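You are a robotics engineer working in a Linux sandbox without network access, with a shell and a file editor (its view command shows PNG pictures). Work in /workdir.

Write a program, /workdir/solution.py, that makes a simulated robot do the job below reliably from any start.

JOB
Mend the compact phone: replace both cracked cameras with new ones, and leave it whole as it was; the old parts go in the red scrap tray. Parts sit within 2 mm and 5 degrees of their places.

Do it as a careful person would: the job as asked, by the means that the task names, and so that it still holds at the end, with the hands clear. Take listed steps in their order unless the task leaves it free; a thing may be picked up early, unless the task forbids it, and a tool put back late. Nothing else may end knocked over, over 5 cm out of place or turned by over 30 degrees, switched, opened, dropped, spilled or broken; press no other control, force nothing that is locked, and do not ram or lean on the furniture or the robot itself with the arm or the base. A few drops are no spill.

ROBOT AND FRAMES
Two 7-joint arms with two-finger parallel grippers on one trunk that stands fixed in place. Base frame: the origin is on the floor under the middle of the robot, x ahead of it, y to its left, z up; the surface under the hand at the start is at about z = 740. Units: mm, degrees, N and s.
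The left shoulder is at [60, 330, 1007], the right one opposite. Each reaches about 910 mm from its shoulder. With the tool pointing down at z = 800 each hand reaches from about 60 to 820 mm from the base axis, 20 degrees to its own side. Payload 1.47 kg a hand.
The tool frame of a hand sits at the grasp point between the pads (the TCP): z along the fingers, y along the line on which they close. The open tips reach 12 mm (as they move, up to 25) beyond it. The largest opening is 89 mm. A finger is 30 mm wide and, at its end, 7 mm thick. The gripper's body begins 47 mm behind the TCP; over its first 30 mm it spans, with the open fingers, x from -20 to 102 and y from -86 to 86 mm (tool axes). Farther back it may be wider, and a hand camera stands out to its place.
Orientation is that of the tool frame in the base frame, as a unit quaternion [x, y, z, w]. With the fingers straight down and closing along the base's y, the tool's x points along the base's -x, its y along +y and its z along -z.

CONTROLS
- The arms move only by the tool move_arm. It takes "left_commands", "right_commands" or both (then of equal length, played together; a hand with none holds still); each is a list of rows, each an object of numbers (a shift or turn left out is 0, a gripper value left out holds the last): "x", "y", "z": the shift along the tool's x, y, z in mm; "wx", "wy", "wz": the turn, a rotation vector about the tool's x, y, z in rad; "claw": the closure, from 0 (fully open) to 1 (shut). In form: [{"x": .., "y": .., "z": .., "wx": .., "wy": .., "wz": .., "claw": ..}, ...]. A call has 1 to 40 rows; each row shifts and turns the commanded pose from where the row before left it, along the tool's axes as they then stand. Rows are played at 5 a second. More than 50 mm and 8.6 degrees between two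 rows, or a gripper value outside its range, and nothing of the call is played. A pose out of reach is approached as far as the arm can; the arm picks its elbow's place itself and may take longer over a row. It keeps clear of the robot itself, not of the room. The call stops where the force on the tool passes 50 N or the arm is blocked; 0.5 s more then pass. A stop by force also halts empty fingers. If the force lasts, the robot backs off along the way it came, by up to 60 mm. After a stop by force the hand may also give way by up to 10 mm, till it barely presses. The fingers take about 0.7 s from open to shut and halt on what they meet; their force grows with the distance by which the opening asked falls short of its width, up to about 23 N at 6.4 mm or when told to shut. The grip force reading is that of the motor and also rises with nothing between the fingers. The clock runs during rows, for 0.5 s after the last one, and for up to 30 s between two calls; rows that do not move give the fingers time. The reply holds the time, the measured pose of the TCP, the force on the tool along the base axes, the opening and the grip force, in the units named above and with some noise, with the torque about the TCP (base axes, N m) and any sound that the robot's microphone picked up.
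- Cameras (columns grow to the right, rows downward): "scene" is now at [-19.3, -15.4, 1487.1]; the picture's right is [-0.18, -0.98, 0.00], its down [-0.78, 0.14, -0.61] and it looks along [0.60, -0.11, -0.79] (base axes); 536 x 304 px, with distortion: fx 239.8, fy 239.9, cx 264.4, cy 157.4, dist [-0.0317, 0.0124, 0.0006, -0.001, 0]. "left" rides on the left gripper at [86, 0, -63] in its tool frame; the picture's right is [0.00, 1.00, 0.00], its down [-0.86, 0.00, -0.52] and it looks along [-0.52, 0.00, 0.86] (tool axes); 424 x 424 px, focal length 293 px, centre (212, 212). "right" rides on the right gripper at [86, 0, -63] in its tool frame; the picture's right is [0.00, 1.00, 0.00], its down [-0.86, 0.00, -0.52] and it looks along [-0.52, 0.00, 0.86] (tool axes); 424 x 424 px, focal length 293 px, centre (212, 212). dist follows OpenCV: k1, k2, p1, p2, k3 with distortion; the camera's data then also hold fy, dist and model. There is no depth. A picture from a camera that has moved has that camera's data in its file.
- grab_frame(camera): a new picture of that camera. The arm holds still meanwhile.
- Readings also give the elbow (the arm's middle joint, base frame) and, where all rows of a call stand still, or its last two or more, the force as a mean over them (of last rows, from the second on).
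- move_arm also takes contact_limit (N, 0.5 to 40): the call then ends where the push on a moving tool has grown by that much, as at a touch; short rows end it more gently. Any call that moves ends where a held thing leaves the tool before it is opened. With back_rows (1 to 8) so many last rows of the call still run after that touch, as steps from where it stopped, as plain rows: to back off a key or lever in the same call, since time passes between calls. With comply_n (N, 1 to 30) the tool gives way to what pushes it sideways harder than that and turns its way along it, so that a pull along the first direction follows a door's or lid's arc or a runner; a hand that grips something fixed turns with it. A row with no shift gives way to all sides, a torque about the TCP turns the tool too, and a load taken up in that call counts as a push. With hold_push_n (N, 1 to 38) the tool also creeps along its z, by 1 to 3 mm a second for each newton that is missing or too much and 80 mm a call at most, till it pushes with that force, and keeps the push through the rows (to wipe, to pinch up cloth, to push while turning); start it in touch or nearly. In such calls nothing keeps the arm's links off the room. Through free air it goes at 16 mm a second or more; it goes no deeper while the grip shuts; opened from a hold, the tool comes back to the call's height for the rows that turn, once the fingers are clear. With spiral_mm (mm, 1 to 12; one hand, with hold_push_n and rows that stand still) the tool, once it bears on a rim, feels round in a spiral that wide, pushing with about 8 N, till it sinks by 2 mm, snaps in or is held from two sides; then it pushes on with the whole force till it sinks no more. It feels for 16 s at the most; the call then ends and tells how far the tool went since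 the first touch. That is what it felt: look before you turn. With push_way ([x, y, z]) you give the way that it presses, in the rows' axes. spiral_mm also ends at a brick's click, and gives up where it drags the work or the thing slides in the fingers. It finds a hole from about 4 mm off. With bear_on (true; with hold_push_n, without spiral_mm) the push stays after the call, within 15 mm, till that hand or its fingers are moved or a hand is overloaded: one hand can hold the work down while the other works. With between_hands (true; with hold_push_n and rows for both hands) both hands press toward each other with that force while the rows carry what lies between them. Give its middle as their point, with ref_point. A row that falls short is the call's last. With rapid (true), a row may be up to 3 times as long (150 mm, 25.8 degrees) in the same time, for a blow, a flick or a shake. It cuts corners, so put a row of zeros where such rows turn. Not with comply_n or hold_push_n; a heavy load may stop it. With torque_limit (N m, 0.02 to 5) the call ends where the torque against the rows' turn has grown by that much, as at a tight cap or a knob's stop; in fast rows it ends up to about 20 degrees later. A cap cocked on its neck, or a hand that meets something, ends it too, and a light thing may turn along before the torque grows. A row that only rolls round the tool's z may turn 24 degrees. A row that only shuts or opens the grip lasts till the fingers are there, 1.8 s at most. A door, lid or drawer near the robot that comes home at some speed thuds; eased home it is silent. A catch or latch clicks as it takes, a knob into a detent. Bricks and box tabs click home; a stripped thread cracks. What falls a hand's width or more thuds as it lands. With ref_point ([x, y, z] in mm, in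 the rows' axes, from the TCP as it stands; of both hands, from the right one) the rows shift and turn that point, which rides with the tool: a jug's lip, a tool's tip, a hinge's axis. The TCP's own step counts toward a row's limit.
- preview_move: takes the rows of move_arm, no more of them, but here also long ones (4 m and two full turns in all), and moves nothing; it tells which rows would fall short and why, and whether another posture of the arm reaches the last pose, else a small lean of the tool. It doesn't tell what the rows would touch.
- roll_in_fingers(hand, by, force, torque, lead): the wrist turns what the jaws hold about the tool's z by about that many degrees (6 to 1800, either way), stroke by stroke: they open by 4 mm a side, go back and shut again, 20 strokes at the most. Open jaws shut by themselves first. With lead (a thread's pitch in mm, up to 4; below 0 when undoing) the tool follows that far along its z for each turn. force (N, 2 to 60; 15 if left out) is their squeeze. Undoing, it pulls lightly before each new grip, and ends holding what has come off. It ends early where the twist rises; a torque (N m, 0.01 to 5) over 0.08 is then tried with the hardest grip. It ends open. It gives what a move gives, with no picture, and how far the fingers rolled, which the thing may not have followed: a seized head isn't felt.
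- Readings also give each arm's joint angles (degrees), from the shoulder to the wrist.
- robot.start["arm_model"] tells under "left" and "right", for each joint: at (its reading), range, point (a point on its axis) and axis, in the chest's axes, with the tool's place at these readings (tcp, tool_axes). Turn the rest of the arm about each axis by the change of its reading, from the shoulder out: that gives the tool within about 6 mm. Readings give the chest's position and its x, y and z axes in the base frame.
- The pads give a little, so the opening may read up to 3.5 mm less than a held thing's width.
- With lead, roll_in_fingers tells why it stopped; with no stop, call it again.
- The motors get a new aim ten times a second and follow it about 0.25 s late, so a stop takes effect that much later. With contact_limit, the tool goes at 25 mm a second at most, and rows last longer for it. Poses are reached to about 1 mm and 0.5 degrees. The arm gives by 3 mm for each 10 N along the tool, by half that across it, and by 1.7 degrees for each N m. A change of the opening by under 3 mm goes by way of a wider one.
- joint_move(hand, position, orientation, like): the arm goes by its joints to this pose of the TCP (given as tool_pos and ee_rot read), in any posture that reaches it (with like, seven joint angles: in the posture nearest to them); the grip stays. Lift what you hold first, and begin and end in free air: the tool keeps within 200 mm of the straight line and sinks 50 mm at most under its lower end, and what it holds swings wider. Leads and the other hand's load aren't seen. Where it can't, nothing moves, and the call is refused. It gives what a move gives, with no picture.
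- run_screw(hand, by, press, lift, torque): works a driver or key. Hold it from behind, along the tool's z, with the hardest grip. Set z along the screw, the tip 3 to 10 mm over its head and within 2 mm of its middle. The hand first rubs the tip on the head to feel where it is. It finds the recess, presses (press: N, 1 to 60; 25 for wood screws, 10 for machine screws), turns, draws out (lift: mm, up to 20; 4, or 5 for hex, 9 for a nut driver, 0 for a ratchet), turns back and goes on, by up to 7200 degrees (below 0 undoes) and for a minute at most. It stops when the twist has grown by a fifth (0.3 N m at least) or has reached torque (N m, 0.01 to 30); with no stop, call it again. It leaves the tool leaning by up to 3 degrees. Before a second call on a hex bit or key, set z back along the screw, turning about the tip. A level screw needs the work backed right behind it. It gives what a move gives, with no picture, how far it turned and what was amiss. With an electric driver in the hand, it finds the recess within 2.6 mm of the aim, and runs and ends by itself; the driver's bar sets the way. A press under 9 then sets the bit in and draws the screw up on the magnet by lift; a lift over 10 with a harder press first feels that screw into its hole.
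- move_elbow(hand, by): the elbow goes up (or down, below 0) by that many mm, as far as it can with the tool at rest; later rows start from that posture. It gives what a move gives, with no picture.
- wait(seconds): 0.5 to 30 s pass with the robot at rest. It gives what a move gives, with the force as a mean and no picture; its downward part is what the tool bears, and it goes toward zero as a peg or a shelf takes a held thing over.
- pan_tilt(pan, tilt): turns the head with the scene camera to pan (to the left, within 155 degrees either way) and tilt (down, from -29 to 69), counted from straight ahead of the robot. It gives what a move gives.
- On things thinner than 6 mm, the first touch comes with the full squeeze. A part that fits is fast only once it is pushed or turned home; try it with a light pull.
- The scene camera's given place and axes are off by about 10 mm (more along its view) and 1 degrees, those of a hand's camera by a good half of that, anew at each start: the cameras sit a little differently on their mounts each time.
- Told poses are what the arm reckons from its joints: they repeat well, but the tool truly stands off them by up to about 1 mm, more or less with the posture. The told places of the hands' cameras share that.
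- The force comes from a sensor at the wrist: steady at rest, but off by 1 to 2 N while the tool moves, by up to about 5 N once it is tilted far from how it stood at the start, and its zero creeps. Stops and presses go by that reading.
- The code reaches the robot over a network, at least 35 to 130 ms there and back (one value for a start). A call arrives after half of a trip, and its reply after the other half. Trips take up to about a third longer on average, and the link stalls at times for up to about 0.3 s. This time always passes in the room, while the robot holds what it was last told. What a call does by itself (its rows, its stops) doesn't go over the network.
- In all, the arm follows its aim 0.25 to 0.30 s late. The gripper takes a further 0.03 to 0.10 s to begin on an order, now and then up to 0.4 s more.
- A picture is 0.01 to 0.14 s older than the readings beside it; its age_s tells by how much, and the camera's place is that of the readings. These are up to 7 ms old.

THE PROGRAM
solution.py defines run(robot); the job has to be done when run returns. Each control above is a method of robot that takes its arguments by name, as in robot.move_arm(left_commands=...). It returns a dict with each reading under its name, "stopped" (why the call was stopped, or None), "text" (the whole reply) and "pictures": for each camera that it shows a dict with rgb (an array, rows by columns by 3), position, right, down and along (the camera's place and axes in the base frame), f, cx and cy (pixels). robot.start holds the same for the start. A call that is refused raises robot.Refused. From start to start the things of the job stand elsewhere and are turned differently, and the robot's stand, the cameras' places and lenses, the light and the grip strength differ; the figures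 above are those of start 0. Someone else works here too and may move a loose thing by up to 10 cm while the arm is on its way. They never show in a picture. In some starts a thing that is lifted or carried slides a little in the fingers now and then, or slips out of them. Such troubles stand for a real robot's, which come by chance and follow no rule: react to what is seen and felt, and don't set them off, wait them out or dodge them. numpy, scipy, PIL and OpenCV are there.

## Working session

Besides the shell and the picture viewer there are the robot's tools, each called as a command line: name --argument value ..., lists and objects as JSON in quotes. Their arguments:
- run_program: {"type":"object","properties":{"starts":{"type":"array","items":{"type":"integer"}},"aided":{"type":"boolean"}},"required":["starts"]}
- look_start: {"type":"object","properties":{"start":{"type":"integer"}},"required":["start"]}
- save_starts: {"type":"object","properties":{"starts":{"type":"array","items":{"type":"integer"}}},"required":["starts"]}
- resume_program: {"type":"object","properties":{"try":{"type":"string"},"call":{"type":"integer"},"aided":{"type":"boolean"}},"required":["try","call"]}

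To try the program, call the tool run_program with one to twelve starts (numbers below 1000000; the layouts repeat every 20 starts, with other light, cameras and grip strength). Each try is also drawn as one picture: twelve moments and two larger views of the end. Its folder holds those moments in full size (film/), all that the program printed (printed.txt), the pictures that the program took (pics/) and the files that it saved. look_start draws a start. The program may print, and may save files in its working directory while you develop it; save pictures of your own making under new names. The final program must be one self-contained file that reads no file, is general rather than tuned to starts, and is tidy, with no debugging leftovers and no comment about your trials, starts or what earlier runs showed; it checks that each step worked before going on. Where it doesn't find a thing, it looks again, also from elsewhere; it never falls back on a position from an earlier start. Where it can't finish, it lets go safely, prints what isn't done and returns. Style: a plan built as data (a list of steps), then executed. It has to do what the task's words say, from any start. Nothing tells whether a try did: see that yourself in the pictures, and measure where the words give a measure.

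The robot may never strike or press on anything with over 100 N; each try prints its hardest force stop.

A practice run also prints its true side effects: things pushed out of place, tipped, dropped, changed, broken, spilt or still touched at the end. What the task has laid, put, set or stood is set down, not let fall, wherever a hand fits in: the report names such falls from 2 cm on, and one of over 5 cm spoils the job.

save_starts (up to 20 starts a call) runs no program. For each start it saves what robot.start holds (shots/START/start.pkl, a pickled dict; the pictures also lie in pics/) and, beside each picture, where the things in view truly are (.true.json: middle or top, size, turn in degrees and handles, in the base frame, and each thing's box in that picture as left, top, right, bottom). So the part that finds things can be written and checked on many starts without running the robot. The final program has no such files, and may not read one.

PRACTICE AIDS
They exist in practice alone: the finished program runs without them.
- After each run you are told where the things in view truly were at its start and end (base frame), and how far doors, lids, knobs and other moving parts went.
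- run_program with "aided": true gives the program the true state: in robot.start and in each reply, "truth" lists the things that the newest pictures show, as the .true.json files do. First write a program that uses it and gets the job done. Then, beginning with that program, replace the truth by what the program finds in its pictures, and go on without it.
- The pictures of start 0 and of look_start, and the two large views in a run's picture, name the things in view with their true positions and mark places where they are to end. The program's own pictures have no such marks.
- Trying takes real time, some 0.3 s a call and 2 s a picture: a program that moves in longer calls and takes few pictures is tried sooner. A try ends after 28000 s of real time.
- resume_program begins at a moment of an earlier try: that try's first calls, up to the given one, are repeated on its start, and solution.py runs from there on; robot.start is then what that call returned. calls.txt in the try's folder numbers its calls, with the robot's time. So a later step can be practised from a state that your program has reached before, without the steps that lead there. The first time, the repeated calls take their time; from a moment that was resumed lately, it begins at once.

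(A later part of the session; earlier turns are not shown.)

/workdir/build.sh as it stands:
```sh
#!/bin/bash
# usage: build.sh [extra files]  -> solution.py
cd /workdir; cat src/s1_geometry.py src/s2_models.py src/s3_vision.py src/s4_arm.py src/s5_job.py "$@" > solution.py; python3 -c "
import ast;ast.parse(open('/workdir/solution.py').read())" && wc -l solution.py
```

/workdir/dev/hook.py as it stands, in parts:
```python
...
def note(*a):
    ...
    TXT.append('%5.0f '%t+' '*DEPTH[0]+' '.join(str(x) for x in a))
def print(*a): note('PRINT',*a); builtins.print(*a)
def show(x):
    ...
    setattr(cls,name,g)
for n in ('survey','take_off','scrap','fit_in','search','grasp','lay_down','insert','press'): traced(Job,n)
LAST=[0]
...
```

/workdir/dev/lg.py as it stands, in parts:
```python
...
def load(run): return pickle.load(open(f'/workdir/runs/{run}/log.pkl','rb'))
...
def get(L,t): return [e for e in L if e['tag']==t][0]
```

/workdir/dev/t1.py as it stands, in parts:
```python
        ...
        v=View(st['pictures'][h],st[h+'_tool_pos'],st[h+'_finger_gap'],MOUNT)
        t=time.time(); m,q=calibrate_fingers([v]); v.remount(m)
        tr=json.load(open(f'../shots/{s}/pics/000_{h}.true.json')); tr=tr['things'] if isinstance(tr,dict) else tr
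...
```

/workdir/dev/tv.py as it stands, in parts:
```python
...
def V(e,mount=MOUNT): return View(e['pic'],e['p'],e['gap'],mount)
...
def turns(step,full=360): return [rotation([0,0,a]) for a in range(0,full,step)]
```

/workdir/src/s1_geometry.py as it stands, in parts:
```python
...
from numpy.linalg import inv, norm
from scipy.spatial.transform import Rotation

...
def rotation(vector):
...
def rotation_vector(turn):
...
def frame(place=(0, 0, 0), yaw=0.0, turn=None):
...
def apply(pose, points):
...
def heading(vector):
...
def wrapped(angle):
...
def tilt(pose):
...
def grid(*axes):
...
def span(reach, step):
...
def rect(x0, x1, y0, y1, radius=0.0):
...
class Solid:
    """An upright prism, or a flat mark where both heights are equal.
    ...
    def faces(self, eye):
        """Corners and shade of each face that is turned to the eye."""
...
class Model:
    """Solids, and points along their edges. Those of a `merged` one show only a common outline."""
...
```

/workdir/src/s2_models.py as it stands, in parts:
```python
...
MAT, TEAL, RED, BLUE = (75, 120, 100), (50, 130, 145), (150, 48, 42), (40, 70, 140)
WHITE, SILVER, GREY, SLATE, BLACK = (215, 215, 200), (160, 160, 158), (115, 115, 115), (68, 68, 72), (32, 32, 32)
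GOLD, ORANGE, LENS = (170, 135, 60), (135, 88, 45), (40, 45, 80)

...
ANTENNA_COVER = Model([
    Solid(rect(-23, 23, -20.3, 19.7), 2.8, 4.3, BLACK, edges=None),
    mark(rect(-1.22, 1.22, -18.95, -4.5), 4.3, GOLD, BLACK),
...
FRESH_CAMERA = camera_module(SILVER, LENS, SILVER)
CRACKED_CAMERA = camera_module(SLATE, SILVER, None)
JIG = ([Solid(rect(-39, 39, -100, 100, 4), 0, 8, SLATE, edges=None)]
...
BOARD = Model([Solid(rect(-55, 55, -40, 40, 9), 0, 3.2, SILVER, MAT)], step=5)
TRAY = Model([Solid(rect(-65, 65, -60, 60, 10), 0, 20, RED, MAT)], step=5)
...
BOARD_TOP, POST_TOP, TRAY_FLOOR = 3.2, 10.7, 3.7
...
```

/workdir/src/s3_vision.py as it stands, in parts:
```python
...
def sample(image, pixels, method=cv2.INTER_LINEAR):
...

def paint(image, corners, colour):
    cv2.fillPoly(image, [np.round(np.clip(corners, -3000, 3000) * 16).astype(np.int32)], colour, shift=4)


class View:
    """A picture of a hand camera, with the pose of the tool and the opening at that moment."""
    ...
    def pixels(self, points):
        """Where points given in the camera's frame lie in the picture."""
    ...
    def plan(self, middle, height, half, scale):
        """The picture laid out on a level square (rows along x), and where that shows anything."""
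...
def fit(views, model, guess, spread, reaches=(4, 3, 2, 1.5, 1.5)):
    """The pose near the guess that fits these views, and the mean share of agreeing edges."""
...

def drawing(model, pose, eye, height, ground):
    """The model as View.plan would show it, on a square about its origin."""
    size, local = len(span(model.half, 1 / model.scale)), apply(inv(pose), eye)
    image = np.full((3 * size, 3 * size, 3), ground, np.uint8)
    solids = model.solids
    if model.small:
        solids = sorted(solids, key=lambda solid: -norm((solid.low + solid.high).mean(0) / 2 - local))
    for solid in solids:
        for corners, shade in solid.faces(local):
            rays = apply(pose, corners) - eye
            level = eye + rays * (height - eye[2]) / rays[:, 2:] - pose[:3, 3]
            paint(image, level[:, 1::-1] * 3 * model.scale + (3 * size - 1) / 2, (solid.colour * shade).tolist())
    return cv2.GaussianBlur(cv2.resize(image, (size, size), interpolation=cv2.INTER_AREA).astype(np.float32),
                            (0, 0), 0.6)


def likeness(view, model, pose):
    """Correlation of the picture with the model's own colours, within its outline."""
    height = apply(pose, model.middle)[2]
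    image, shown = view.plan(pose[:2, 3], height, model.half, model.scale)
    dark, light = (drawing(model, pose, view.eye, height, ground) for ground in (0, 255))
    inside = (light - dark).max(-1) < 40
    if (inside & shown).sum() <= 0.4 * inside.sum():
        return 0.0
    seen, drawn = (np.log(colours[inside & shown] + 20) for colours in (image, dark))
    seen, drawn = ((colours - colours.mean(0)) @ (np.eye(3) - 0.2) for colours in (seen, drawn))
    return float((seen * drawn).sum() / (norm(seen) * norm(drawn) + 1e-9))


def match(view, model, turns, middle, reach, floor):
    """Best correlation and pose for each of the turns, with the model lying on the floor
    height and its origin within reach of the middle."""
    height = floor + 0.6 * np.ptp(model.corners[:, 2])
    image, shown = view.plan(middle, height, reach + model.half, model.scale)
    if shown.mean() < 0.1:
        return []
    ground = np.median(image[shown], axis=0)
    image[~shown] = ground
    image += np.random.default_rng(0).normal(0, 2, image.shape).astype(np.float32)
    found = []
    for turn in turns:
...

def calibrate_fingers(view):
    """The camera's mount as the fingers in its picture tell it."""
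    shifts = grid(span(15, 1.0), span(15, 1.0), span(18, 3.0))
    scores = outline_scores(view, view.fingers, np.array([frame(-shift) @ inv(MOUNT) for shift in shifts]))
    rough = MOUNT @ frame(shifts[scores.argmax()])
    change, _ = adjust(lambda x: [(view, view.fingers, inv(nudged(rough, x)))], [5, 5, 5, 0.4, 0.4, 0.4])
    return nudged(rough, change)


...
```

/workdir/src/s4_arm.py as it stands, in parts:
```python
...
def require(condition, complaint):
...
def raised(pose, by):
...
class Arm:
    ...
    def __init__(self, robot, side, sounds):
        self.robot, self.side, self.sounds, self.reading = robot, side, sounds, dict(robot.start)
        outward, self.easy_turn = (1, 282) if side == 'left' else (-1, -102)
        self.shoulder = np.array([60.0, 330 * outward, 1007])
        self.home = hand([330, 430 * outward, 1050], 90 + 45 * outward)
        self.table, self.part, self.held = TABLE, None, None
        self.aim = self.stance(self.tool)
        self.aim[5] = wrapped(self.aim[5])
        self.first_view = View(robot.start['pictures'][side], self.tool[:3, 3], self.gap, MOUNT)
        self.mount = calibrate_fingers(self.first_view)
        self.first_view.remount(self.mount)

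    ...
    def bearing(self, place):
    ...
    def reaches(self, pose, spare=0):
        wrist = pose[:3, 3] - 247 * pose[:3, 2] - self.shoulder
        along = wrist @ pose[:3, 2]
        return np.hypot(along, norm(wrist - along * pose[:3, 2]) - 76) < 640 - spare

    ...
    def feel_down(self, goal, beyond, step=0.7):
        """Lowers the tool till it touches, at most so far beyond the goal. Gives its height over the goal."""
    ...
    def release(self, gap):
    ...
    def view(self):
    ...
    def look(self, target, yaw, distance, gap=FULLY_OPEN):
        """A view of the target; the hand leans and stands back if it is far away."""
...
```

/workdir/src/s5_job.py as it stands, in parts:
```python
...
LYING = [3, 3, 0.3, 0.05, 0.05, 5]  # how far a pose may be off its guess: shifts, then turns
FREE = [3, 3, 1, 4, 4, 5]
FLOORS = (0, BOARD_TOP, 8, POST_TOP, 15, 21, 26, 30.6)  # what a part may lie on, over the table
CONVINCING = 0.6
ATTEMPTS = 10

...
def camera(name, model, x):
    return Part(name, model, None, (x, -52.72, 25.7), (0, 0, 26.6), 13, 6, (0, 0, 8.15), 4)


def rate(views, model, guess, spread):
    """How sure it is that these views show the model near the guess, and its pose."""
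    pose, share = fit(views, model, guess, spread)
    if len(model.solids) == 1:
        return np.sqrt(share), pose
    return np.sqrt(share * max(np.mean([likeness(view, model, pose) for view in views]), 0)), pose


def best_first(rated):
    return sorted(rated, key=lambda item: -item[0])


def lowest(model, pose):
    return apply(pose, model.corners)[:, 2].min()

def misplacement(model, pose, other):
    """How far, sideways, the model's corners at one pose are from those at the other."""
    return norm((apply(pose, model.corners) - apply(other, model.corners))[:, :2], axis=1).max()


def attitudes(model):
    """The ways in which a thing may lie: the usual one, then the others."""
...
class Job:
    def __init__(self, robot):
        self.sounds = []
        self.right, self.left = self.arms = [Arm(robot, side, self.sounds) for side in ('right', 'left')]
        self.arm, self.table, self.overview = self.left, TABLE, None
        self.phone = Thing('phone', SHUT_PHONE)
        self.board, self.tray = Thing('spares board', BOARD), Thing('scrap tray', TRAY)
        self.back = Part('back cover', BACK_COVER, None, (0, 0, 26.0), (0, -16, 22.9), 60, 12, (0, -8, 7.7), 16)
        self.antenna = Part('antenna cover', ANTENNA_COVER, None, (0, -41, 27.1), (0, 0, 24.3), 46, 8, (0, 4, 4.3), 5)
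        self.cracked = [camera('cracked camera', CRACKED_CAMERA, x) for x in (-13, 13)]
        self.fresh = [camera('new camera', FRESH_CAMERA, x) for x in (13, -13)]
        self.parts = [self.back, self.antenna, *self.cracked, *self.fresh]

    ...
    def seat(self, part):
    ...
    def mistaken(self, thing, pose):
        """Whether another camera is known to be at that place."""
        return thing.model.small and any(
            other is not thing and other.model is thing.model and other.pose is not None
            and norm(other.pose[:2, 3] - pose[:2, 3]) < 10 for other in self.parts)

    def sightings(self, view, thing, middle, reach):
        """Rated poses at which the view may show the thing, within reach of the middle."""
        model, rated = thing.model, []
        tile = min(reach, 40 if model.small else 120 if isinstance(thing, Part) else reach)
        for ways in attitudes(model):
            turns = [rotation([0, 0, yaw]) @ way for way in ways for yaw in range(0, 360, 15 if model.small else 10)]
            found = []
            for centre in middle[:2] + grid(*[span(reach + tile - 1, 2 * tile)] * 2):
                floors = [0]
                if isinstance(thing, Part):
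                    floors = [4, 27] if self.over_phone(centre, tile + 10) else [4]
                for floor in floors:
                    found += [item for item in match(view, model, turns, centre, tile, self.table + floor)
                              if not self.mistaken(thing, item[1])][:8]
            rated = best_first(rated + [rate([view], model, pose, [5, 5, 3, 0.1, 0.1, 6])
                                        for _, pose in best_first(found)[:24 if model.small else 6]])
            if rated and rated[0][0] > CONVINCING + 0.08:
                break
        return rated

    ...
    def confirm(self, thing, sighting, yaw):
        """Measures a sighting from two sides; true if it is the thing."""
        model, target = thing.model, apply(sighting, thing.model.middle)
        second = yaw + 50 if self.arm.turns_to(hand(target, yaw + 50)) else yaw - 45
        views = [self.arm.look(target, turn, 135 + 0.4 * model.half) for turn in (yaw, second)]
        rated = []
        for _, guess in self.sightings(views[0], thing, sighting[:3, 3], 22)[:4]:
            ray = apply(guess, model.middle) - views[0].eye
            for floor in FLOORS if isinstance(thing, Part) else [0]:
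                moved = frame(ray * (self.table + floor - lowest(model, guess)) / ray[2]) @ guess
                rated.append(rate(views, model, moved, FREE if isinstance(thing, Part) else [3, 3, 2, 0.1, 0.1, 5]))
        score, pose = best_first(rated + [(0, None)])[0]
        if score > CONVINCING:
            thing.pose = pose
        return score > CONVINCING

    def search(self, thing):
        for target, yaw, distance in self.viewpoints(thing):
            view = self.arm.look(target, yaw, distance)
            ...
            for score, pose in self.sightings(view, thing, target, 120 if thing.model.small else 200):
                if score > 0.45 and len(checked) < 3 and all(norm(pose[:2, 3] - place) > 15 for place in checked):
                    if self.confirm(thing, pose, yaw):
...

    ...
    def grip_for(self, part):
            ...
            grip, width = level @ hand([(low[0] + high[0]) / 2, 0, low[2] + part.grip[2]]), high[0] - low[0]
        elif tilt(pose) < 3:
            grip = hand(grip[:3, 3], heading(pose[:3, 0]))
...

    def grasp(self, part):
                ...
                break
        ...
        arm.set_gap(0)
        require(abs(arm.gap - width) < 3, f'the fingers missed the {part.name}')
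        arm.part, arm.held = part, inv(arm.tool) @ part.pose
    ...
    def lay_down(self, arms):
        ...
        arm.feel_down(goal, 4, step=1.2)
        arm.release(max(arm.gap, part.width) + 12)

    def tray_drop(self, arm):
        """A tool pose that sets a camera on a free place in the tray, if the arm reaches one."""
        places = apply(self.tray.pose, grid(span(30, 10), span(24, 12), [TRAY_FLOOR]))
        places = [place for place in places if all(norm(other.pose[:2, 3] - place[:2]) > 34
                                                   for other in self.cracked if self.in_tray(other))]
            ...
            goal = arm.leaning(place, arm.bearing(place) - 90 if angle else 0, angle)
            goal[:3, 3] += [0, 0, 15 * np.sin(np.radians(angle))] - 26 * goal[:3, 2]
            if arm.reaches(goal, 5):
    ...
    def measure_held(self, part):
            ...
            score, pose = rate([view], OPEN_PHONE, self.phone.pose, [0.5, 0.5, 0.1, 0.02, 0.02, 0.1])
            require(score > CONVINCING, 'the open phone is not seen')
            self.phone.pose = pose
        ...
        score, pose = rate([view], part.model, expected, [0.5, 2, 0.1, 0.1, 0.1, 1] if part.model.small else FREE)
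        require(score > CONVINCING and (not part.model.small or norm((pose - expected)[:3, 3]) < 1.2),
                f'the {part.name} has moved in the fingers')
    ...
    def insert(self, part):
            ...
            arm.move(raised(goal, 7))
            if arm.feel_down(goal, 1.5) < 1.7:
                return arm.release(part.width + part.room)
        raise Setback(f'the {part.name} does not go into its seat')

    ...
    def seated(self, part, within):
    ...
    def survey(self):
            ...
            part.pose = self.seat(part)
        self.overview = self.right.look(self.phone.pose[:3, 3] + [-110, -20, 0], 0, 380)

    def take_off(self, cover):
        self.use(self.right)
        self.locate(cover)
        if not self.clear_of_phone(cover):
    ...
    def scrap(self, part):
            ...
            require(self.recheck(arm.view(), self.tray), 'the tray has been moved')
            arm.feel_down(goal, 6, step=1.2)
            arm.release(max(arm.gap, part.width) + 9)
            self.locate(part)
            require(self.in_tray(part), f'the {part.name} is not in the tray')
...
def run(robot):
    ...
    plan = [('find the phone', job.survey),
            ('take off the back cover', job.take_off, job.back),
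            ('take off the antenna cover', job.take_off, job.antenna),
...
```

View /tmp/s.png

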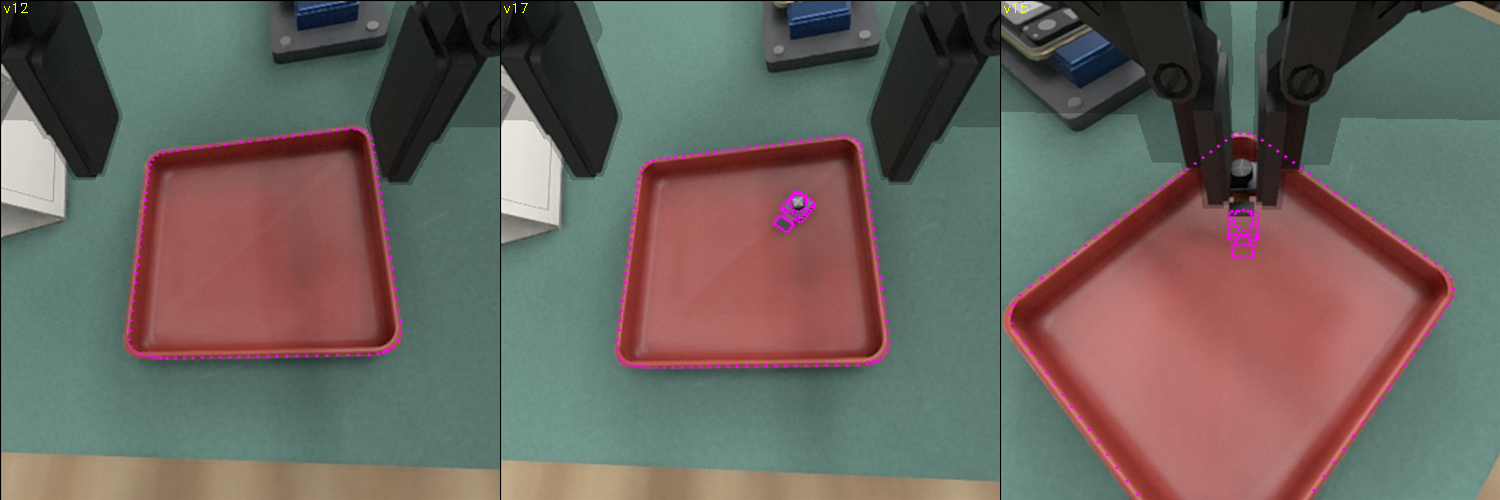

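```bash
cd /workdir/dev; cat > t5.py <<'EOF'
from tv import *
cs=[]
for run,ns,c in (('015_start0',(12,17,15,26),(630,185)),('015_start12',(12,53,98,100,111),(630,135))):
    L=load(run); cs+=[(V(L[n],L[n]['mount']),frame([*c,740.1])) for n in ns]
R=[]
for hx,hy,h,r,lo in product((63,64,65),(58,59,60),(18,20),(7,10),(0,15)):
    M=Model([Solid(rect(-hx,hx,-hy,hy,r),lo,h,RED,MAT)],step=5)
    o=[fit([v],M,G,[3,3,.1,.05,.05,3]) for v,G in cs]
    R.append((np.mean([q for _,q in o]),min(q for _,q in o),np.mean([norm((T-G)[:2,3]) for (T,_),(v,G) in zip(o,cs)]),hx,hy,h,r,lo))
for r in sorted(R)[::-1][:6]: print(np.array(r))
EOF
python3 t5.py
```

```text
[ 0.69  0.46  0.65 65.   60.   20.   10.   15.  ]
[ 0.68  0.58  0.81 65.   60.   18.    7.    0.  ]
[ 0.66  0.6   1.01 64.   59.   20.    7.    0.  ]
[ 0.66  0.51  0.58 65.   59.   20.   10.    0.  ]
[ 0.65  0.53  1.03 64.   60.   20.   10.   15.  ]
[ 0.65  0.42  0.56 65.   59.   20.    7.    0.  ]
```

```bash
cd /workdir/dev; sed -i 's/LENS = (170, 135, 60), (135, 88, 45), (40, 45, 80)/LENS = (170, 135, 60), (135, 88, 45), (60, 62, 90)/; s/CRACKED_CAMERA = camera_module(SLATE, SILVER, None)/CRACKED_CAMERA = camera_module((55, 55, 58), GREY, None)/' ../src/s2_models.py; cat > t6.py <<'EOF'
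from tv import *
cv2.setNumThreads(1)
rng=np.random.default_rng(1); cases=[]
for run in ('015_start0','015_start12','014_start14','014_start15'):
    L=load(run); m=None
    if 'mount' not in L[0]: m=calibrate_fingers(V(get(L,'closed0')))
    for e in L:
        if run=='015_start12' and int(e['tag'][1:])>138 or run=='015_start0' and int(e['tag'][1:])>50: continue
        v=V(e,e.get('mount',m))
        if any('cover' in o['name'] and abs(o['centre'][2]-770.5)<2 for o in e['truth']): continue
        for o in e['truth']:
            if 'camera' in o['name'] and o['tilt']<3 and o['centre'][2]<773:
                G=frame([*o['centre'][:2],o['centre'][2]-4.5],o['yaw']+90)@frame([0,-5.5,0])
                uv=v.pixels(apply(inv(v.camera),G[:3,3]))
                if norm(v.eye-G[:3,3])<290 and (np.abs(uv-212)<180).all() and sample(cv2.erode(v.clear,np.ones((21,21))),uv[None,None])[0,0]>.9: cases.append((v,o['name'][0],G,rng.uniform(-30,30,2)))
cases=[cases[i] for i in rng.permutation(len(cases))[:90]]
def match2(view, model, turns, middle, reach, floor, ring, log):
    height = floor + 0.6 * np.ptp(model.corners[:, 2])
    image, shown = view.plan(middle, height, reach + model.half, model.scale)
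    ground = np.median(image[shown], axis=0) if floor<755 else np.array([45,50,48.])
    image[~shown] = ground
    image += np.random.default_rng(0).normal(0, 2, image.shape).astype(np.float32)
    f=(lambda a:np.log(np.maximum(a,0)+20)) if log else (lambda a:a)
    image=f(image); found=[]
    for turn in turns:
        pose = frame([middle[0], middle[1], floor - (model.corners @ turn[2]).min()], turn=turn)
        d=drawing(model, pose, view.eye, height, ground)
        if ring:
            mask=cv2.dilate((drawing(model,pose,view.eye,height,255)[...,0]<230).astype(np.uint8),np.ones((ring,ring))).astype(np.float32)
            scores = np.nan_to_num(cv2.matchTemplate(image, f(d), cv2.TM_CCOEFF_NORMED,mask=mask),posinf=0)
        else: scores = cv2.matchTemplate(image, f(d), cv2.TM_CCOEFF_NORMED)
        best = np.unravel_index(scores.argmax(), scores.shape)
        pose[:2, 3] += (np.array(best) - (len(scores) - 1) / 2) / model.scale
        found.append((float(scores[best]), pose))
    return sorted(found, key=lambda item: -item[0])
for ring,log in ((0,0),(0,1),(1,1),(5,1),(5,0)):
    t=time.time(); out={}
    for v,k,G,off in cases:
        M=FRESH_CAMERA if k=='f' else CRACKED_CAMERA; ph=G[2,3]>760
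        r=match2(v,M,turns(15),G[:2,3]+off,40,767 if ph else 744,ring,log)
        ok=[i for i,(s,T) in enumerate(r) if norm(v.pixels(apply(inv(v.camera),T[:3,3]+[0,0,4]))-v.pixels(apply(inv(v.camera),G[:3,3]+[0,0,4])))<5 and abs(wrapped(heading(T[:,0])-heading(G[:,0])))<16]
        out.setdefault((k,ph),[]).append((ok[0] if ok else 99, r[ok[0]][0] if ok else 0))
    print(ring,log,'%.0f ms/turn'%((time.time()-t)/len(cases)/24*1e3),{k:(len(a),int(sum(x[0]<4 for x in a)),round(float(np.median([x[1] for x in a])),2)) for k,a in out.items()})
EOF
python3 t6.py
```

```text
0 0 6 ms/turn {('f', np.False_): (41, 37, 0.64), ('c', np.True_): (26, 8, 0.0), ('c', np.False_): (14, 12, 0.57), ('f', np.True_): (9, 1, 0.0)}
0 1 7 ms/turn {('f', np.False_): (41, 40, 0.71), ('c', np.True_): (26, 13, 0.13), ('c', np.False_): (14, 13, 0.63), ('f', np.True_): (9, 1, 0.0)}
1 1 23 ms/turn {('f', np.False_): (41, 38, 0.8), ('c', np.True_): (26, 15, 0.66), ('c', np.False_): (14, 13, 0.59), ('f', np.True_): (9, 4, 0.57)}
5 1 21 ms/turn {('f', np.False_): (41, 40, 0.75), ('c', np.True_): (26, 17, 0.64), ('c', np.False_): (14, 13, 0.57), ('f', np.True_): (9, 5, 0.57)}
5 0 23 ms/turn {('f', np.False_): (41, 39, 0.73), ('c', np.True_): (26, 15, 0.71), ('c', np.False_): (14, 13, 0.58), ('f', np.True_): (9, 6, 0.63)}
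```

```bash
cd /workdir/dev; python3 - <<'EOF'
s=open('t6.py').read()
s=s.replace('''        best = np.unravel_index(scores.argmax(), scores.shape)
        pose[:2, 3] += (np.array(best) - (len(scores) - 1) / 2) / model.scale
        found.append((float(scores[best]), pose))
''','''        peaks=np.argwhere(scores==cv2.dilate(scores,np.ones((15,15))))
        for b in peaks[np.argsort(-scores[tuple(peaks.T)])[:4]]:
            found.append((float(scores[tuple(b)]), frame([*(b-(len(scores)-1)/2)/model.scale,0])@pose))
''').replace("int(sum(x[0]<4 for x in a))","[int(sum(x[0]<n for x in a)) for n in (4,12,30)]").replace("((0,0),(0,1),(1,1),(5,1),(5,0))","((0,1),(1,1),(5,1))")
open('t6.py','w').write(s)
EOF
python3 t6.py
```

```text
0 1 7 ms/turn {('f', np.False_): (41, [41, 41, 41], 0.71), ('c', np.True_): (26, [16, 19, 22], 0.31), ('c', np.False_): (14, [13, 13, 13], 0.63), ('f', np.True_): (9, [2, 4, 6], 0.31)}
1 1 22 ms/turn {('f', np.False_): (41, [39, 41, 41], 0.8), ('c', np.True_): (26, [17, 20, 25], 0.67), ('c', np.False_): (14, [13, 14, 14], 0.6), ('f', np.True_): (9, [4, 6, 8], 0.59)}
5 1 24 ms/turn {('f', np.False_): (41, [41, 41, 41], 0.75), ('c', np.True_): (26, [19, 21, 26], 0.65), ('c', np.False_): (14, [13, 13, 13], 0.57), ('f', np.True_): (9, [5, 8, 8], 0.59)}
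```

```bash
cd /workdir; python3 - <<'EOF'
p='src/s3_vision.py'; s=open(p).read()
a=s.index('def drawing('); b=s.index('def calibrate_fingers')
new='''def drawing(model, pose, eye, height, ground):
    """The model as View.plan would show it on a square about its origin, and how much of each pixel it covers."""
    size, local = len(span(model.half, 1 / model.scale)), apply(inv(pose), eye)
    image = np.full((3 * size, 3 * size, 4), [*ground, 0], np.uint8)
    solids = model.solids
    if model.small:
        solids = sorted(solids, key=lambda solid: -norm((solid.low + solid.high).mean(0) / 2 - local))
    for solid in solids:
        for corners, shade in solid.faces(local):
            rays = apply(pose, corners) - eye
            level = eye + rays * (height - eye[2]) / rays[:, 2:] - pose[:3, 3]
            paint(image, level[:, 1::-1] * 3 * model.scale + (3 * size - 1) / 2, [*(solid.colour * shade), 255])
    image = cv2.resize(image, (size, size), interpolation=cv2.INTER_AREA).astype(np.float32)
    image = cv2.GaussianBlur(image, (0, 0), 0.6)
    return image[..., :3], image[..., 3] / 255


def tones(colours):
    """Colours on a scale on which light and shade count for less than hue."""
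    return np.log(colours + 20) @ (np.eye(3, dtype=np.float32) - 0.2)


def likeness(view, model, pose):
    """Correlation of the picture with the model's own colours, within its outline."""
    height = apply(pose, model.middle)[2]
    image, shown = view.plan(pose[:2, 3], height, model.half, model.scale)
    drawn, cover = drawing(model, pose, view.eye, height, (0, 0, 0))
    inside = shown & (cover > 0.85)
    if inside.sum() <= 0.4 * cover.sum():
        return 0.0
    seen, drawn = (tones(colours[inside]) - tones(colours[inside]).mean(0) for colours in (image, drawn))
    return max(float((seen * drawn).sum() / (norm(seen) * norm(drawn) + 1e-9)), 0.0)


def match(view, model, turns, middle, reach, floor):
    """Rated poses at which the model's drawing correlates with the picture: for each of the
    turns, lying at the floor's height, with its origin within reach of the middle."""
    height = floor + 0.6 * np.ptp(model.corners[:, 2])
    image, shown = view.plan(middle, height, reach + model.half, model.scale)
    if shown.mean() < 0.1:
        return []
    image[~shown] = ground = np.median(image[shown], axis=0)
    image, shape, found = tones(image) - tones(ground), [fft.next_fast_len(len(image), True)] * 2, []
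    spectra = fft.rfft2(np.stack([*np.moveaxis(image, 2, 0), (image ** 2).sum(2)]), shape)
    for turn in turns:
        pose = frame([middle[0], middle[1], floor - (model.corners @ turn[2]).min()], turn=turn)
        drawn, cover = drawing(model, pose, view.eye, height, ground)
        mask = cv2.dilate(np.float32(cover > 0.2), np.ones([5 if model.small else 21] * 2))
        drawn = (tones(drawn) - tones(drawn[mask > 0]).mean(0)) * mask[..., None]
        kernels = fft.rfft2(np.stack([*np.moveaxis(drawn, 2, 0), mask]), shape).conj()
        count = len(image) - len(mask) + 1
        sums = fft.irfft2([*(spectra * kernels[3]), (spectra * kernels)[:3].sum(0)], shape)[:, :count, :count]
        spread = sums[3] - (sums[:3] ** 2).sum(0) / mask.sum() + 0.001 * mask.sum()
        scores = sums[4] / (norm(drawn) * np.sqrt(spread))
        peaks = np.argwhere(scores == cv2.dilate(scores, np.ones((15, 15))))
        found += [(scores[tuple(peak)], frame([*(peak - (count - 1) / 2) / model.scale, 0]) @ pose)
                  for peak in peaks[np.argsort(-scores[tuple(peaks.T)])[:4]]]
    return best_first(found)


'''
s=s[:a]+new+s[b:]
s=s.replace('''def paint(''','''def best_first(rated):
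    return sorted(rated, key=lambda item: -item[0])


def paint(''')
open(p,'w').write(s)
p='src/s1_geometry.py'; s=open(p).read()
s=s.replace('from scipy.spatial','from scipy import fft\nfrom scipy.spatial'); open(p,'w').write(s)
p='src/s5_job.py'; s=open(p).read()
s=s.replace('''def best_first(rated):
    return sorted(rated, key=lambda item: -item[0])


''',''); open(p,'w').write(s)
s=open('dev/t6.py').read()
a=s.index('def match2'); b=s.index('for ring,log')
s=s[:a]+s[b:].replace("((0,1),(1,1),(5,1))","((5,1),)").replace('match2','match').replace(',ring,log)',')').replace('print(ring,log,','print(')
open('dev/t6.py','w').write(s)
EOF
cd dev; python3 t6.py; sed -i 's/m,q=calibrate_fingers(\[v\])/m=calibrate_fingers(v); q=0/' t1.py; python3 t1.py | cut -c1-150
```

```text
5 ms/turn {('f', np.False_): (41, [41, 41, 41], 0.73), ('c', np.True_): (26, [19, 21, 21], 0.45), ('c', np.False_): (14, [13, 13, 14], 0.61), ('f', np.True_): (9, [6, 7, 9], 0.51)}
[[  0.    -0.86  -0.52  86.15]
 [  1.     0.     0.     0.  ]
 [  0.    -0.52   0.86 -62.65]
 [  0.     0.     0.     1.  ]]
0 r q0.00 0.88/0.78/  2 0.88/0.94/  2 0.37/0.03/425 l q0.00 0.86/0.73/  4 0.65/0.57/487 0.93/0.61/  3 2.4s
1 r q0.00 0.86/0.75/  3 0.82/0.96/  0 0.33/0.46/228 l q0.00 0.78/0.71/  2 0.57/0.74/726 0.94/0.63/  3 2.3s
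2 r q0.00 0.68/0.82/  2 0.85/0.93/  2 0.31/0.20/ -- l q0.00 0.78/0.70/  2 0.67/0.40/405 0.95/0.61/ -- 1.5s
3 r q0.00 0.72/0.74/  2 0.85/0.94/  2 0.37/0.24/426 l q0.00 0.82/0.61/ 11 0.65/0.46/459 0.93/0.47/  7 1.8s
4 r q0.00 0.82/0.99/  1 0.80/0.95/  2 0.29/0.14/613 l q0.00 0.83/0.81/  4 0.64/0.57/357 0.95/0.78/  7 2.3s
5 r q0.00 0.81/0.77/  2 0.83/0.94/  1 0.56/0.23/ 25 l q0.00 0.71/0.78/  3 0.58/0.46/565 0.93/0.65/  1 2.2s
6 r q0.00 0.87/0.79/  5 0.84/0.95/  4 0.46/0.13/ 25 l q0.00 0.55/0.78/  2 0.59/0.37/360 0.90/0.69/  5 2.1s
7 r q0.00 0.86/0.74/  6 0.85/0.89/  4 0.79/0.63/  3 l q0.00 0.69/0.67/  0 0.66/0.55/444 0.96/0.67/  4 2.2s
8 r q0.00 0.68/0.96/  2 0.79/0.95/  4 0.37/0.09/ 27 l q0.00 0.79/0.77/  4 0.73/0.50/298 0.94/0.64/  1 2.2s
9 r q0.00 0.66/0.39/237 0.70/0.97/  2 0.38/0.00/ -- l q0.00 0.74/0.68/  1 0.60/0.55/396 0.93/0.62/ -- 2.0s
10 r q0.00 0.79/0.82/  3 0.78/0.96/  2 0.38/0.38/ -- l q0.00 0.84/0.79/  3 0.78/0.91/  5 0.93/0.72/ -- 2.4s
11 r q0.00 0.76/0.75/  6 0.86/0.95/  3 0.35/0.29/422 l q0.00 0.81/0.71/  2 0.63/0.57/410 0.94/0.74/  7 2.2s
12 r q0.00 0.85/0.76/  1 0.79/0.97/  1 0.46/0.15/ 78 l q0.00 0.80/0.90/  2 0.66/0.52/394 0.93/0.66/  2 2.4s
13 r q0.00 0.84/0.77/  2 0.81/0.94/  1 0.31/0.02/389 l q0.00 0.80/0.81/  0 0.60/0.61/314 0.92/0.65/  2 2.0s
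14 r q0.00 0.86/0.81/  1 0.82/0.96/  2 0.63/0.23/ 15 l q0.00 0.82/0.84/  4 0.64/0.49/359 0.95/0.77/  8 2.5s
15 r q0.00 0.76/0.81/  2 0.80/0.90/  1 0.36/0.01/455 l q0.00 0.78/0.56/  1 0.65/0.52/517 0.95/0.65/  3 2.3s
16 r q0.00 0.73/0.90/  1 0.81/0.96/  2 0.35/0.28/409 l q0.00 0.56/0.73/  3 0.57/0.57/313 0.92/0.75/  6 2.3s
17 r q0.00 0.49/0.96/  2 0.80/0.91/  1 0.28/0.02/561 l q0.00 0.51/0.62/  0 0.68/0.54/351 0.95/0.68/  4 1.4s
18 r q0.00 0.86/0.74/  2 0.77/0.90/  0 0.31/0.01/668 l q0.00 0.82/0.80/  3 0.56/0.57/439 0.91/0.72/  4 2.2s
19 r q0.00 0.80/0.92/  5 0.76/0.97/  6 0.42/0.12/ 21 l q0.00 0.82/0.82/  2 0.62/0.26/257 0.94/0.66/  4 1.5s
```

```bash
cd /workdir; python3 - <<'EOF'
def sub(p,*pairs):
    s=open(p).read()
    for a,b in pairs:
        assert s.count(a)==1,(p,a,s.count(a)); s=s.replace(a,b)
    open(p,'w').write(s)
sub('src/s2_models.py',('''    Solid(rect(-23, 23, -20.3, 19.7), 2.8''','''    Solid(rect(-22, 22, -19, 19), 0, 2.8, BLACK, edges=None),
    Solid(rect(-23, 23, -20.3, 19.7), 2.8'''))
sub('src/s4_arm.py',('''        self.aim[5] = wrapped(self.aim[5])
''','''        wound = self.bearing(self.aim) + self.easy_turn + outward * robot.start[f'{side}_joint angles'][6]
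        self.aim[5] = wound + wrapped(self.aim[5] - wound)
'''),('< 640 - spare','< 648 - spare'))
sub('src/s5_job.py',
('''(0, 0, 26.6), 13, 6, (0, 0, 8.15), 4)''','''(0, 0, 26.0), 13, 6, (0, 0, 9.0), 4)'''),
('''    if len(model.solids) == 1:
        return np.sqrt(share), pose
    return np.sqrt(share * max(np.mean([likeness(view, model, pose) for view in views]), 0)), pose
''','''    if model.small:
        return np.sqrt(share * np.mean([likeness(view, model, pose) for view in views])), pose
    return share ** (0.5 if model in (BOARD, TRAY) else 1.5), pose
'''),
('''def misplacement(''','''def resting(model, pose, floor):
    """The pose, set in the nearest way in which the thing can lie on that floor."""
    way = max((way for ways in attitudes(model) for way in ways), key=lambda way: way[2] @ pose[2, :3])
    spin = pose[:3, :3] @ way.T
    level = frame(pose[:3, 3], turn=rotation([0, 0, heading(spin[:2, 0] + [spin[1, 1], -spin[0, 1]])]) @ way)
    return raised(level, floor - lowest(model, level))


def misplacement('''),
('other is not thing and other.model is thing.model and','other is not thing and other.model.small and'),
('''                    found += [item for item in match(view, model, turns, centre, tile, self.table + floor)
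                              if not self.mistaken(thing, item[1])][:8]
''','''                    found += [item for item in match(view, model, turns, centre, tile, self.table + floor)[:40]
                              if not self.mistaken(thing, item[1])][:12]
'''),
('[:24 if model.small else 6]','[:40 if model.small else 6]'),
('''            if rated and rated[0][0] > CONVINCING + 0.08:''','''            if rated and rated[0][0] > CERTAIN:'''),
('CONVINCING = 0.6\n','LIKELY, CONVINCING, CERTAIN = 0.44, 0.6, 0.68  # ratings of a fit\n'),
('''                rated.append(rate(views, model, moved, FREE if isinstance(thing, Part) else [3, 3, 2, 0.1, 0.1, 5]))
        score, pose = best_first(rated + [(0, None)])[0]
        if score > CONVINCING:
            thing.pose = pose
        return score > CONVINCING
''','''                rated.append(rate(views, model, moved, LYING))
        if not rated:
            return False
        score, pose = best_first(rated)[0]
        if isinstance(thing, Part):
            leaning = best_first([rate(views, model, guess, FREE) for _, guess in best_first(rated)[:6]])[0]
            if leaning[0] > score + 0.04:
                score, pose = leaning
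        twin = {FRESH_CAMERA: CRACKED_CAMERA, CRACKED_CAMERA: FRESH_CAMERA}.get(model)
        if score < CONVINCING or (twin and rate(views, twin, pose, LYING)[0] > score):
            return False
        thing.pose = pose
        return True
'''),
('if score > 0.45 and','if score > LIKELY and'),
('''        if score > CONVINCING:
            thing.pose = pose
        return score > CONVINCING

    def locate''','''        if score < (LIKELY if model.small else CONVINCING):
            return False
        if model.small and score < CERTAIN and any(
                rival > score + 0.03 and norm(rotation_vector(inv(pose) @ other)) > 20
                for rival, other in self.sightings(view, thing, last[:3, 3], 12)):
            return False
        thing.pose = pose
        return True

    def locate'''),
('''        elif tilt(pose) < 3:''','''            if part in self.cracked and self.seated(part, 2):
                grip, width = raised(grip, 3.2), 8.7  # by its barrel, as the body lies too deep
        elif tilt(pose) < 3:'''),
('''require(abs(arm.gap - width) < 3, f''','''require(width - 5.5 < arm.gap < width + 3, f'''),
('''        arm.release(max(arm.gap, part.width) + 12)
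''','''        arm.release(max(arm.gap, part.width) + 12)
        part.pose = resting(part.model, part.pose, self.table)
'''),
('''            goal[:3, 3] += [0, 0, 15 * np.sin(np.radians(angle))] - 26 * goal[:3, 2]''','''            goal[:3, 3] += [0, 0, 15 * np.sin(np.radians(angle))] - 30 * goal[:3, 2]'''),
('''        places = apply(self.tray.pose, grid(span(30, 10), span(24, 12), [TRAY_FLOOR]))
''','''        places = apply(self.tray.pose, grid(span(30, 10), span(24, 12), [TRAY_FLOOR]))
'''),
('''            arm.feel_down(goal, 6, step=1.2)
            arm.release(max(arm.gap, part.width) + 9)
''','''            arm.feel_down(goal, 10, step=1.2)
            arm.release(max(arm.gap, part.width) + 9)
            part.pose = resting(part.model, part.pose, self.table + TRAY_FLOOR)
'''),
('''            if arm.feel_down(goal, 1.5) < 1.7:
                return arm.release(part.width + part.room)
''','''            if arm.feel_down(goal, 1.5) < (3 if part.model.small else 1.7):
                arm.release(part.width + part.room)
                part.pose = resting(part.model, part.pose, self.seat(part)[2, 3] + 0.5)
                return
'''),
('''        require(score > CONVINCING and (not part.model.small or norm((pose - expected)[:3, 3]) < 1.2),''',
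 '''        require(score > LIKELY and (not part.model.small or norm((pose - expected)[:3, 3]) < 1.3),'''),
('''require(score > CONVINCING, 'the open''','''require(score > LIKELY, 'the open'''),
('''        self.overview = self.right.look(self.phone.pose[:3, 3] + [-110, -20, 0], 0, 380)
''','''        self.overview = self.right.look(self.phone.pose[:3, 3] + [-110, -20, 0], 0, 380)
        for thing in (self.board, self.tray):
            if thing.pose is not None:
                thing.pose = resting(thing.model, thing.pose, self.table)
'''),
('''            ('take off the back cover',''','''            ('find the first new camera', job.locate, job.fresh[0]),
            ('find the second new camera', job.locate, job.fresh[1]),
            ('take off the back cover','''),
('(0, -16, 22.9)','(0, -5, 22.9)'),
)
sub('dev/hook.py',('''def print(*a): note('PRINT',*a); builtins.print(*a)''','''SEEN=set()
def print(*a):
    note('PRINT',*a)
    if a not in SEEN: builtins.print(*a)
    SEEN.add(a)'''),
("for n in ('survey',","ATTEMPTS=5\nfor n in ('survey',"))
EOF
./build.sh dev/hook.py
```

```text
1125 solution.py
```

run_program --starts '[1,2,3,15,17,25]' --aided true

```text
start 1: the program ran to its end; ended at 346 s after 259 calls; force stops 0; side effects: none; picture: runs/016_start1/film.png
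truly, at the start (base frame, mm): fresh camera middle [618.0, -360.0, 755.0], turned -57.0 degrees; fresh camera middle [660.0, -333.0, 755.0], turned -57.0 degrees; back cover middle [630.0, -100.0, 771.0], turned -90.0 degrees; cracked camera middle [643.0, -147.0, 771.0], turned -90.0 degrees; mend scrap top [680.0, 135.0, 744.0], turned -90.0 degrees; red scrap tray middle [680.0, 135.0, 750.0], turned -90.0 degrees; spares board middle [641.0, -350.0, 745.0], turned -57.0 degrees; screen window middle [620.0, 378.0, 752.0], turned -90.0 degrees; front cover middle [538.0, 410.0, 749.0], turned -90.0 degrees; call keypad middle [695.0, 368.0, 754.0], turned -90.0 degrees; fascia parts board middle [610.0, 410.0, 745.0], turned -90.0 degrees; number keypad middle [620.0, 446.0, 754.0], turned -90.0 degrees
truly, at the end (base frame, mm): back cover middle [630.0, -100.0, 771.0], turned -90.0 degrees; cracked camera middle [654.0, 150.0, 748.0], turned -141.0 degrees; mend scrap top [680.0, 135.0, 744.0], turned -90.0 degrees; front cover middle [538.0, 410.0, 749.0], turned -90.0 degrees; back shell middle [525.0, 615.0, 745.0], turned -90.0 degrees; number keypad middle [620.0, 446.0, 754.0], turned -90.0 degrees; screen window middle [620.0, 378.0, 752.0], turned -90.0 degrees; fascia parts board middle [610.0, 410.0, 745.0], turned -90.0 degrees; spares board middle [641.0, -350.0, 745.0], turned -57.0 degrees
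fit the antenna cover: the antenna cover does not go into its seat
The phone is mended.
cpu 26 clock   346  pics 54

start 2: the program ran to its end; ended at 308 s after 220 calls; force stops 0; side effects: none; picture: runs/016_start2/film.png
truly, at the start (base frame, mm): fresh camera middle [522.0, -247.0, 755.0], turned -80.0 degrees; fresh camera middle [572.0, -238.0, 755.0], turned -80.0 degrees; back cover middle [680.0, -50.0, 771.0], turned -90.0 degrees; mend scrap top [730.0, 185.0, 744.0], turned -90.0 degrees; spares board middle [548.0, -247.0, 745.0], turned -80.0 degrees
truly, at the end (base frame, mm): back cover middle [680.0, -50.0, 771.0], turned -90.0 degrees; mend scrap top [732.0, 183.0, 744.0], turned -89.0 degrees; front cover middle [588.0, 460.0, 749.0], turned -90.0 degrees; spares board middle [548.0, -247.0, 745.0], turned -80.0 degrees
The phone is mended.
cpu 28 clock   308  pics 48

start 3: the program ran to its end; ended at 59 s after 36 calls; force stops 0; side effects: none; picture: runs/016_start3/film.png
truly, at the start (base frame, mm): fresh camera middle [527.0, -85.0, 755.0], turned -84.0 degrees; fresh camera middle [577.0, -80.0, 755.0], turned -84.0 degrees; back cover middle [680.0, 50.0, 771.0], turned -90.0 degrees; mend scrap top [730.0, 285.0, 744.0], turned -90.0 degrees; spares board middle [553.0, -87.0, 745.0], turned -84.0 degrees; red scrap tray middle [730.0, 285.0, 750.0], turned -90.0 degrees
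truly, at the end (base frame, mm): fresh camera middle [527.0, -85.0, 755.0], turned -84.0 degrees; fresh camera middle [577.0, -80.0, 755.0], turned -84.0 degrees; back cover middle [680.0, 50.0, 771.0], turned -90.0 degrees; mend scrap top [730.0, 285.0, 744.0], turned -90.0 degrees; front cover middle [588.0, 560.0, 749.0], turned -90.0 degrees
take off the back cover: the back cover lies too far away
Not done: take off the back cover; take off the antenna cover; scrap the first cracked camera; scrap the second cracked camera; fit the first new camera; fit the second new camera; fit the antenna cover; fit the back cover
cpu 18 clock    59  pics 17

start 15: the program ran to its end; ended at 284 s after 220 calls; force stops 0; side effects: none; picture: runs/016_start15/film.png
truly, at the start (base frame, mm): fresh camera middle [623.0, -371.0, 755.0], turned -106.0 degrees; fresh camera middle [671.0, -385.0, 755.0], turned -106.0 degrees; back cover middle [630.0, -150.0, 771.0], turned -90.0 degrees; mend scrap top [680.0, 85.0, 744.0], turned -90.0 degrees; spares board middle [646.0, -383.0, 745.0], turned -106.0 degrees; red scrap tray middle [680.0, 85.0, 750.0], turned -90.0 degrees; front cover middle [538.0, 360.0, 749.0], turned -90.0 degrees; screen window middle [620.0, 328.0, 752.0], turned -90.0 degrees; fascia parts board middle [610.0, 360.0, 745.0], turned -90.0 degrees; call keypad middle [695.0, 318.0, 754.0], turned -90.0 degrees; number keypad middle [620.0, 396.0, 754.0], turned -90.0 degrees
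truly, at the end (base frame, mm): back cover middle [630.0, -150.0, 771.0], turned -90.0 degrees; mend scrap top [680.0, 85.0, 744.0], turned -90.0 degrees; front cover middle [538.0, 360.0, 749.0], turned -90.0 degrees; back shell middle [525.0, 565.0, 745.0], turned -90.0 degrees; number keypad middle [620.0, 396.0, 754.0], turned -90.0 degrees; fascia parts board middle [610.0, 360.0, 745.0], turned -90.0 degrees; screen window middle [620.0, 328.0, 752.0], turned -90.0 degrees; spares board middle [646.0, -383.0, 745.0], turned -106.0 degrees
The phone is mended.
cpu 22 clock   284  pics 48

start 17: the program ran to its end; ended at 296 s after 220 calls; force stops 0; side effects: none; picture: runs/016_start17/film.png
truly, at the start (base frame, mm): fresh camera middle [569.0, -188.0, 755.0], turned -59.0 degrees; fresh camera middle [612.0, -162.0, 755.0], turned -59.0 degrees; back cover middle [680.0, -50.0, 771.0], turned -90.0 degrees; cracked camera middle [667.0, -97.0, 771.0], turned -90.0 degrees; cracked camera middle [693.0, -97.0, 771.0], turned -90.0 degrees; mend scrap top [730.0, 185.0, 744.0], turned -90.0 degrees; spares board middle [593.0, -179.0, 745.0], turned -59.0 degrees; red scrap tray middle [730.0, 185.0, 750.0], turned -90.0 degrees; front cover middle [588.0, 460.0, 749.0], turned -90.0 degrees; screen window middle [670.0, 428.0, 752.0], turned -90.0 degrees
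truly, at the end (base frame, mm): back cover middle [680.0, -50.0, 771.0], turned -90.0 degrees; mend scrap top [730.0, 185.0, 744.0], turned -90.0 degrees; front cover middle [588.0, 460.0, 749.0], turned -90.0 degrees
The phone is mended.
cpu 23 clock   296  pics 48

start 25: the program ran to its end; ended at 301 s after 229 calls; force stops 0; side effects: none; picture: runs/016_start25/film.png
truly, at the start (base frame, mm): fresh camera middle [528.0, -224.0, 755.0], turned -100.0 degrees; fresh camera middle [577.0, -233.0, 755.0], turned -100.0 degrees; back cover middle [680.0, -50.0, 771.0], turned -90.0 degrees; mend scrap top [730.0, 185.0, 744.0], turned -90.0 degrees; spares board middle [552.0, -233.0, 745.0], turned -100.0 degrees; red scrap tray middle [730.0, 185.0, 750.0], turned -90.0 degrees
truly, at the end (base frame, mm): back cover middle [680.0, -50.0, 771.0], turned -90.0 degrees; mend scrap top [732.0, 184.0, 744.0], turned -90.0 degrees; front cover middle [588.0, 460.0, 749.0], turned -90.0 degrees; spares board middle [552.0, -233.0, 745.0], turned -100.0 degrees
The phone is mended.
cpu 26 clock   301  pics 52
```

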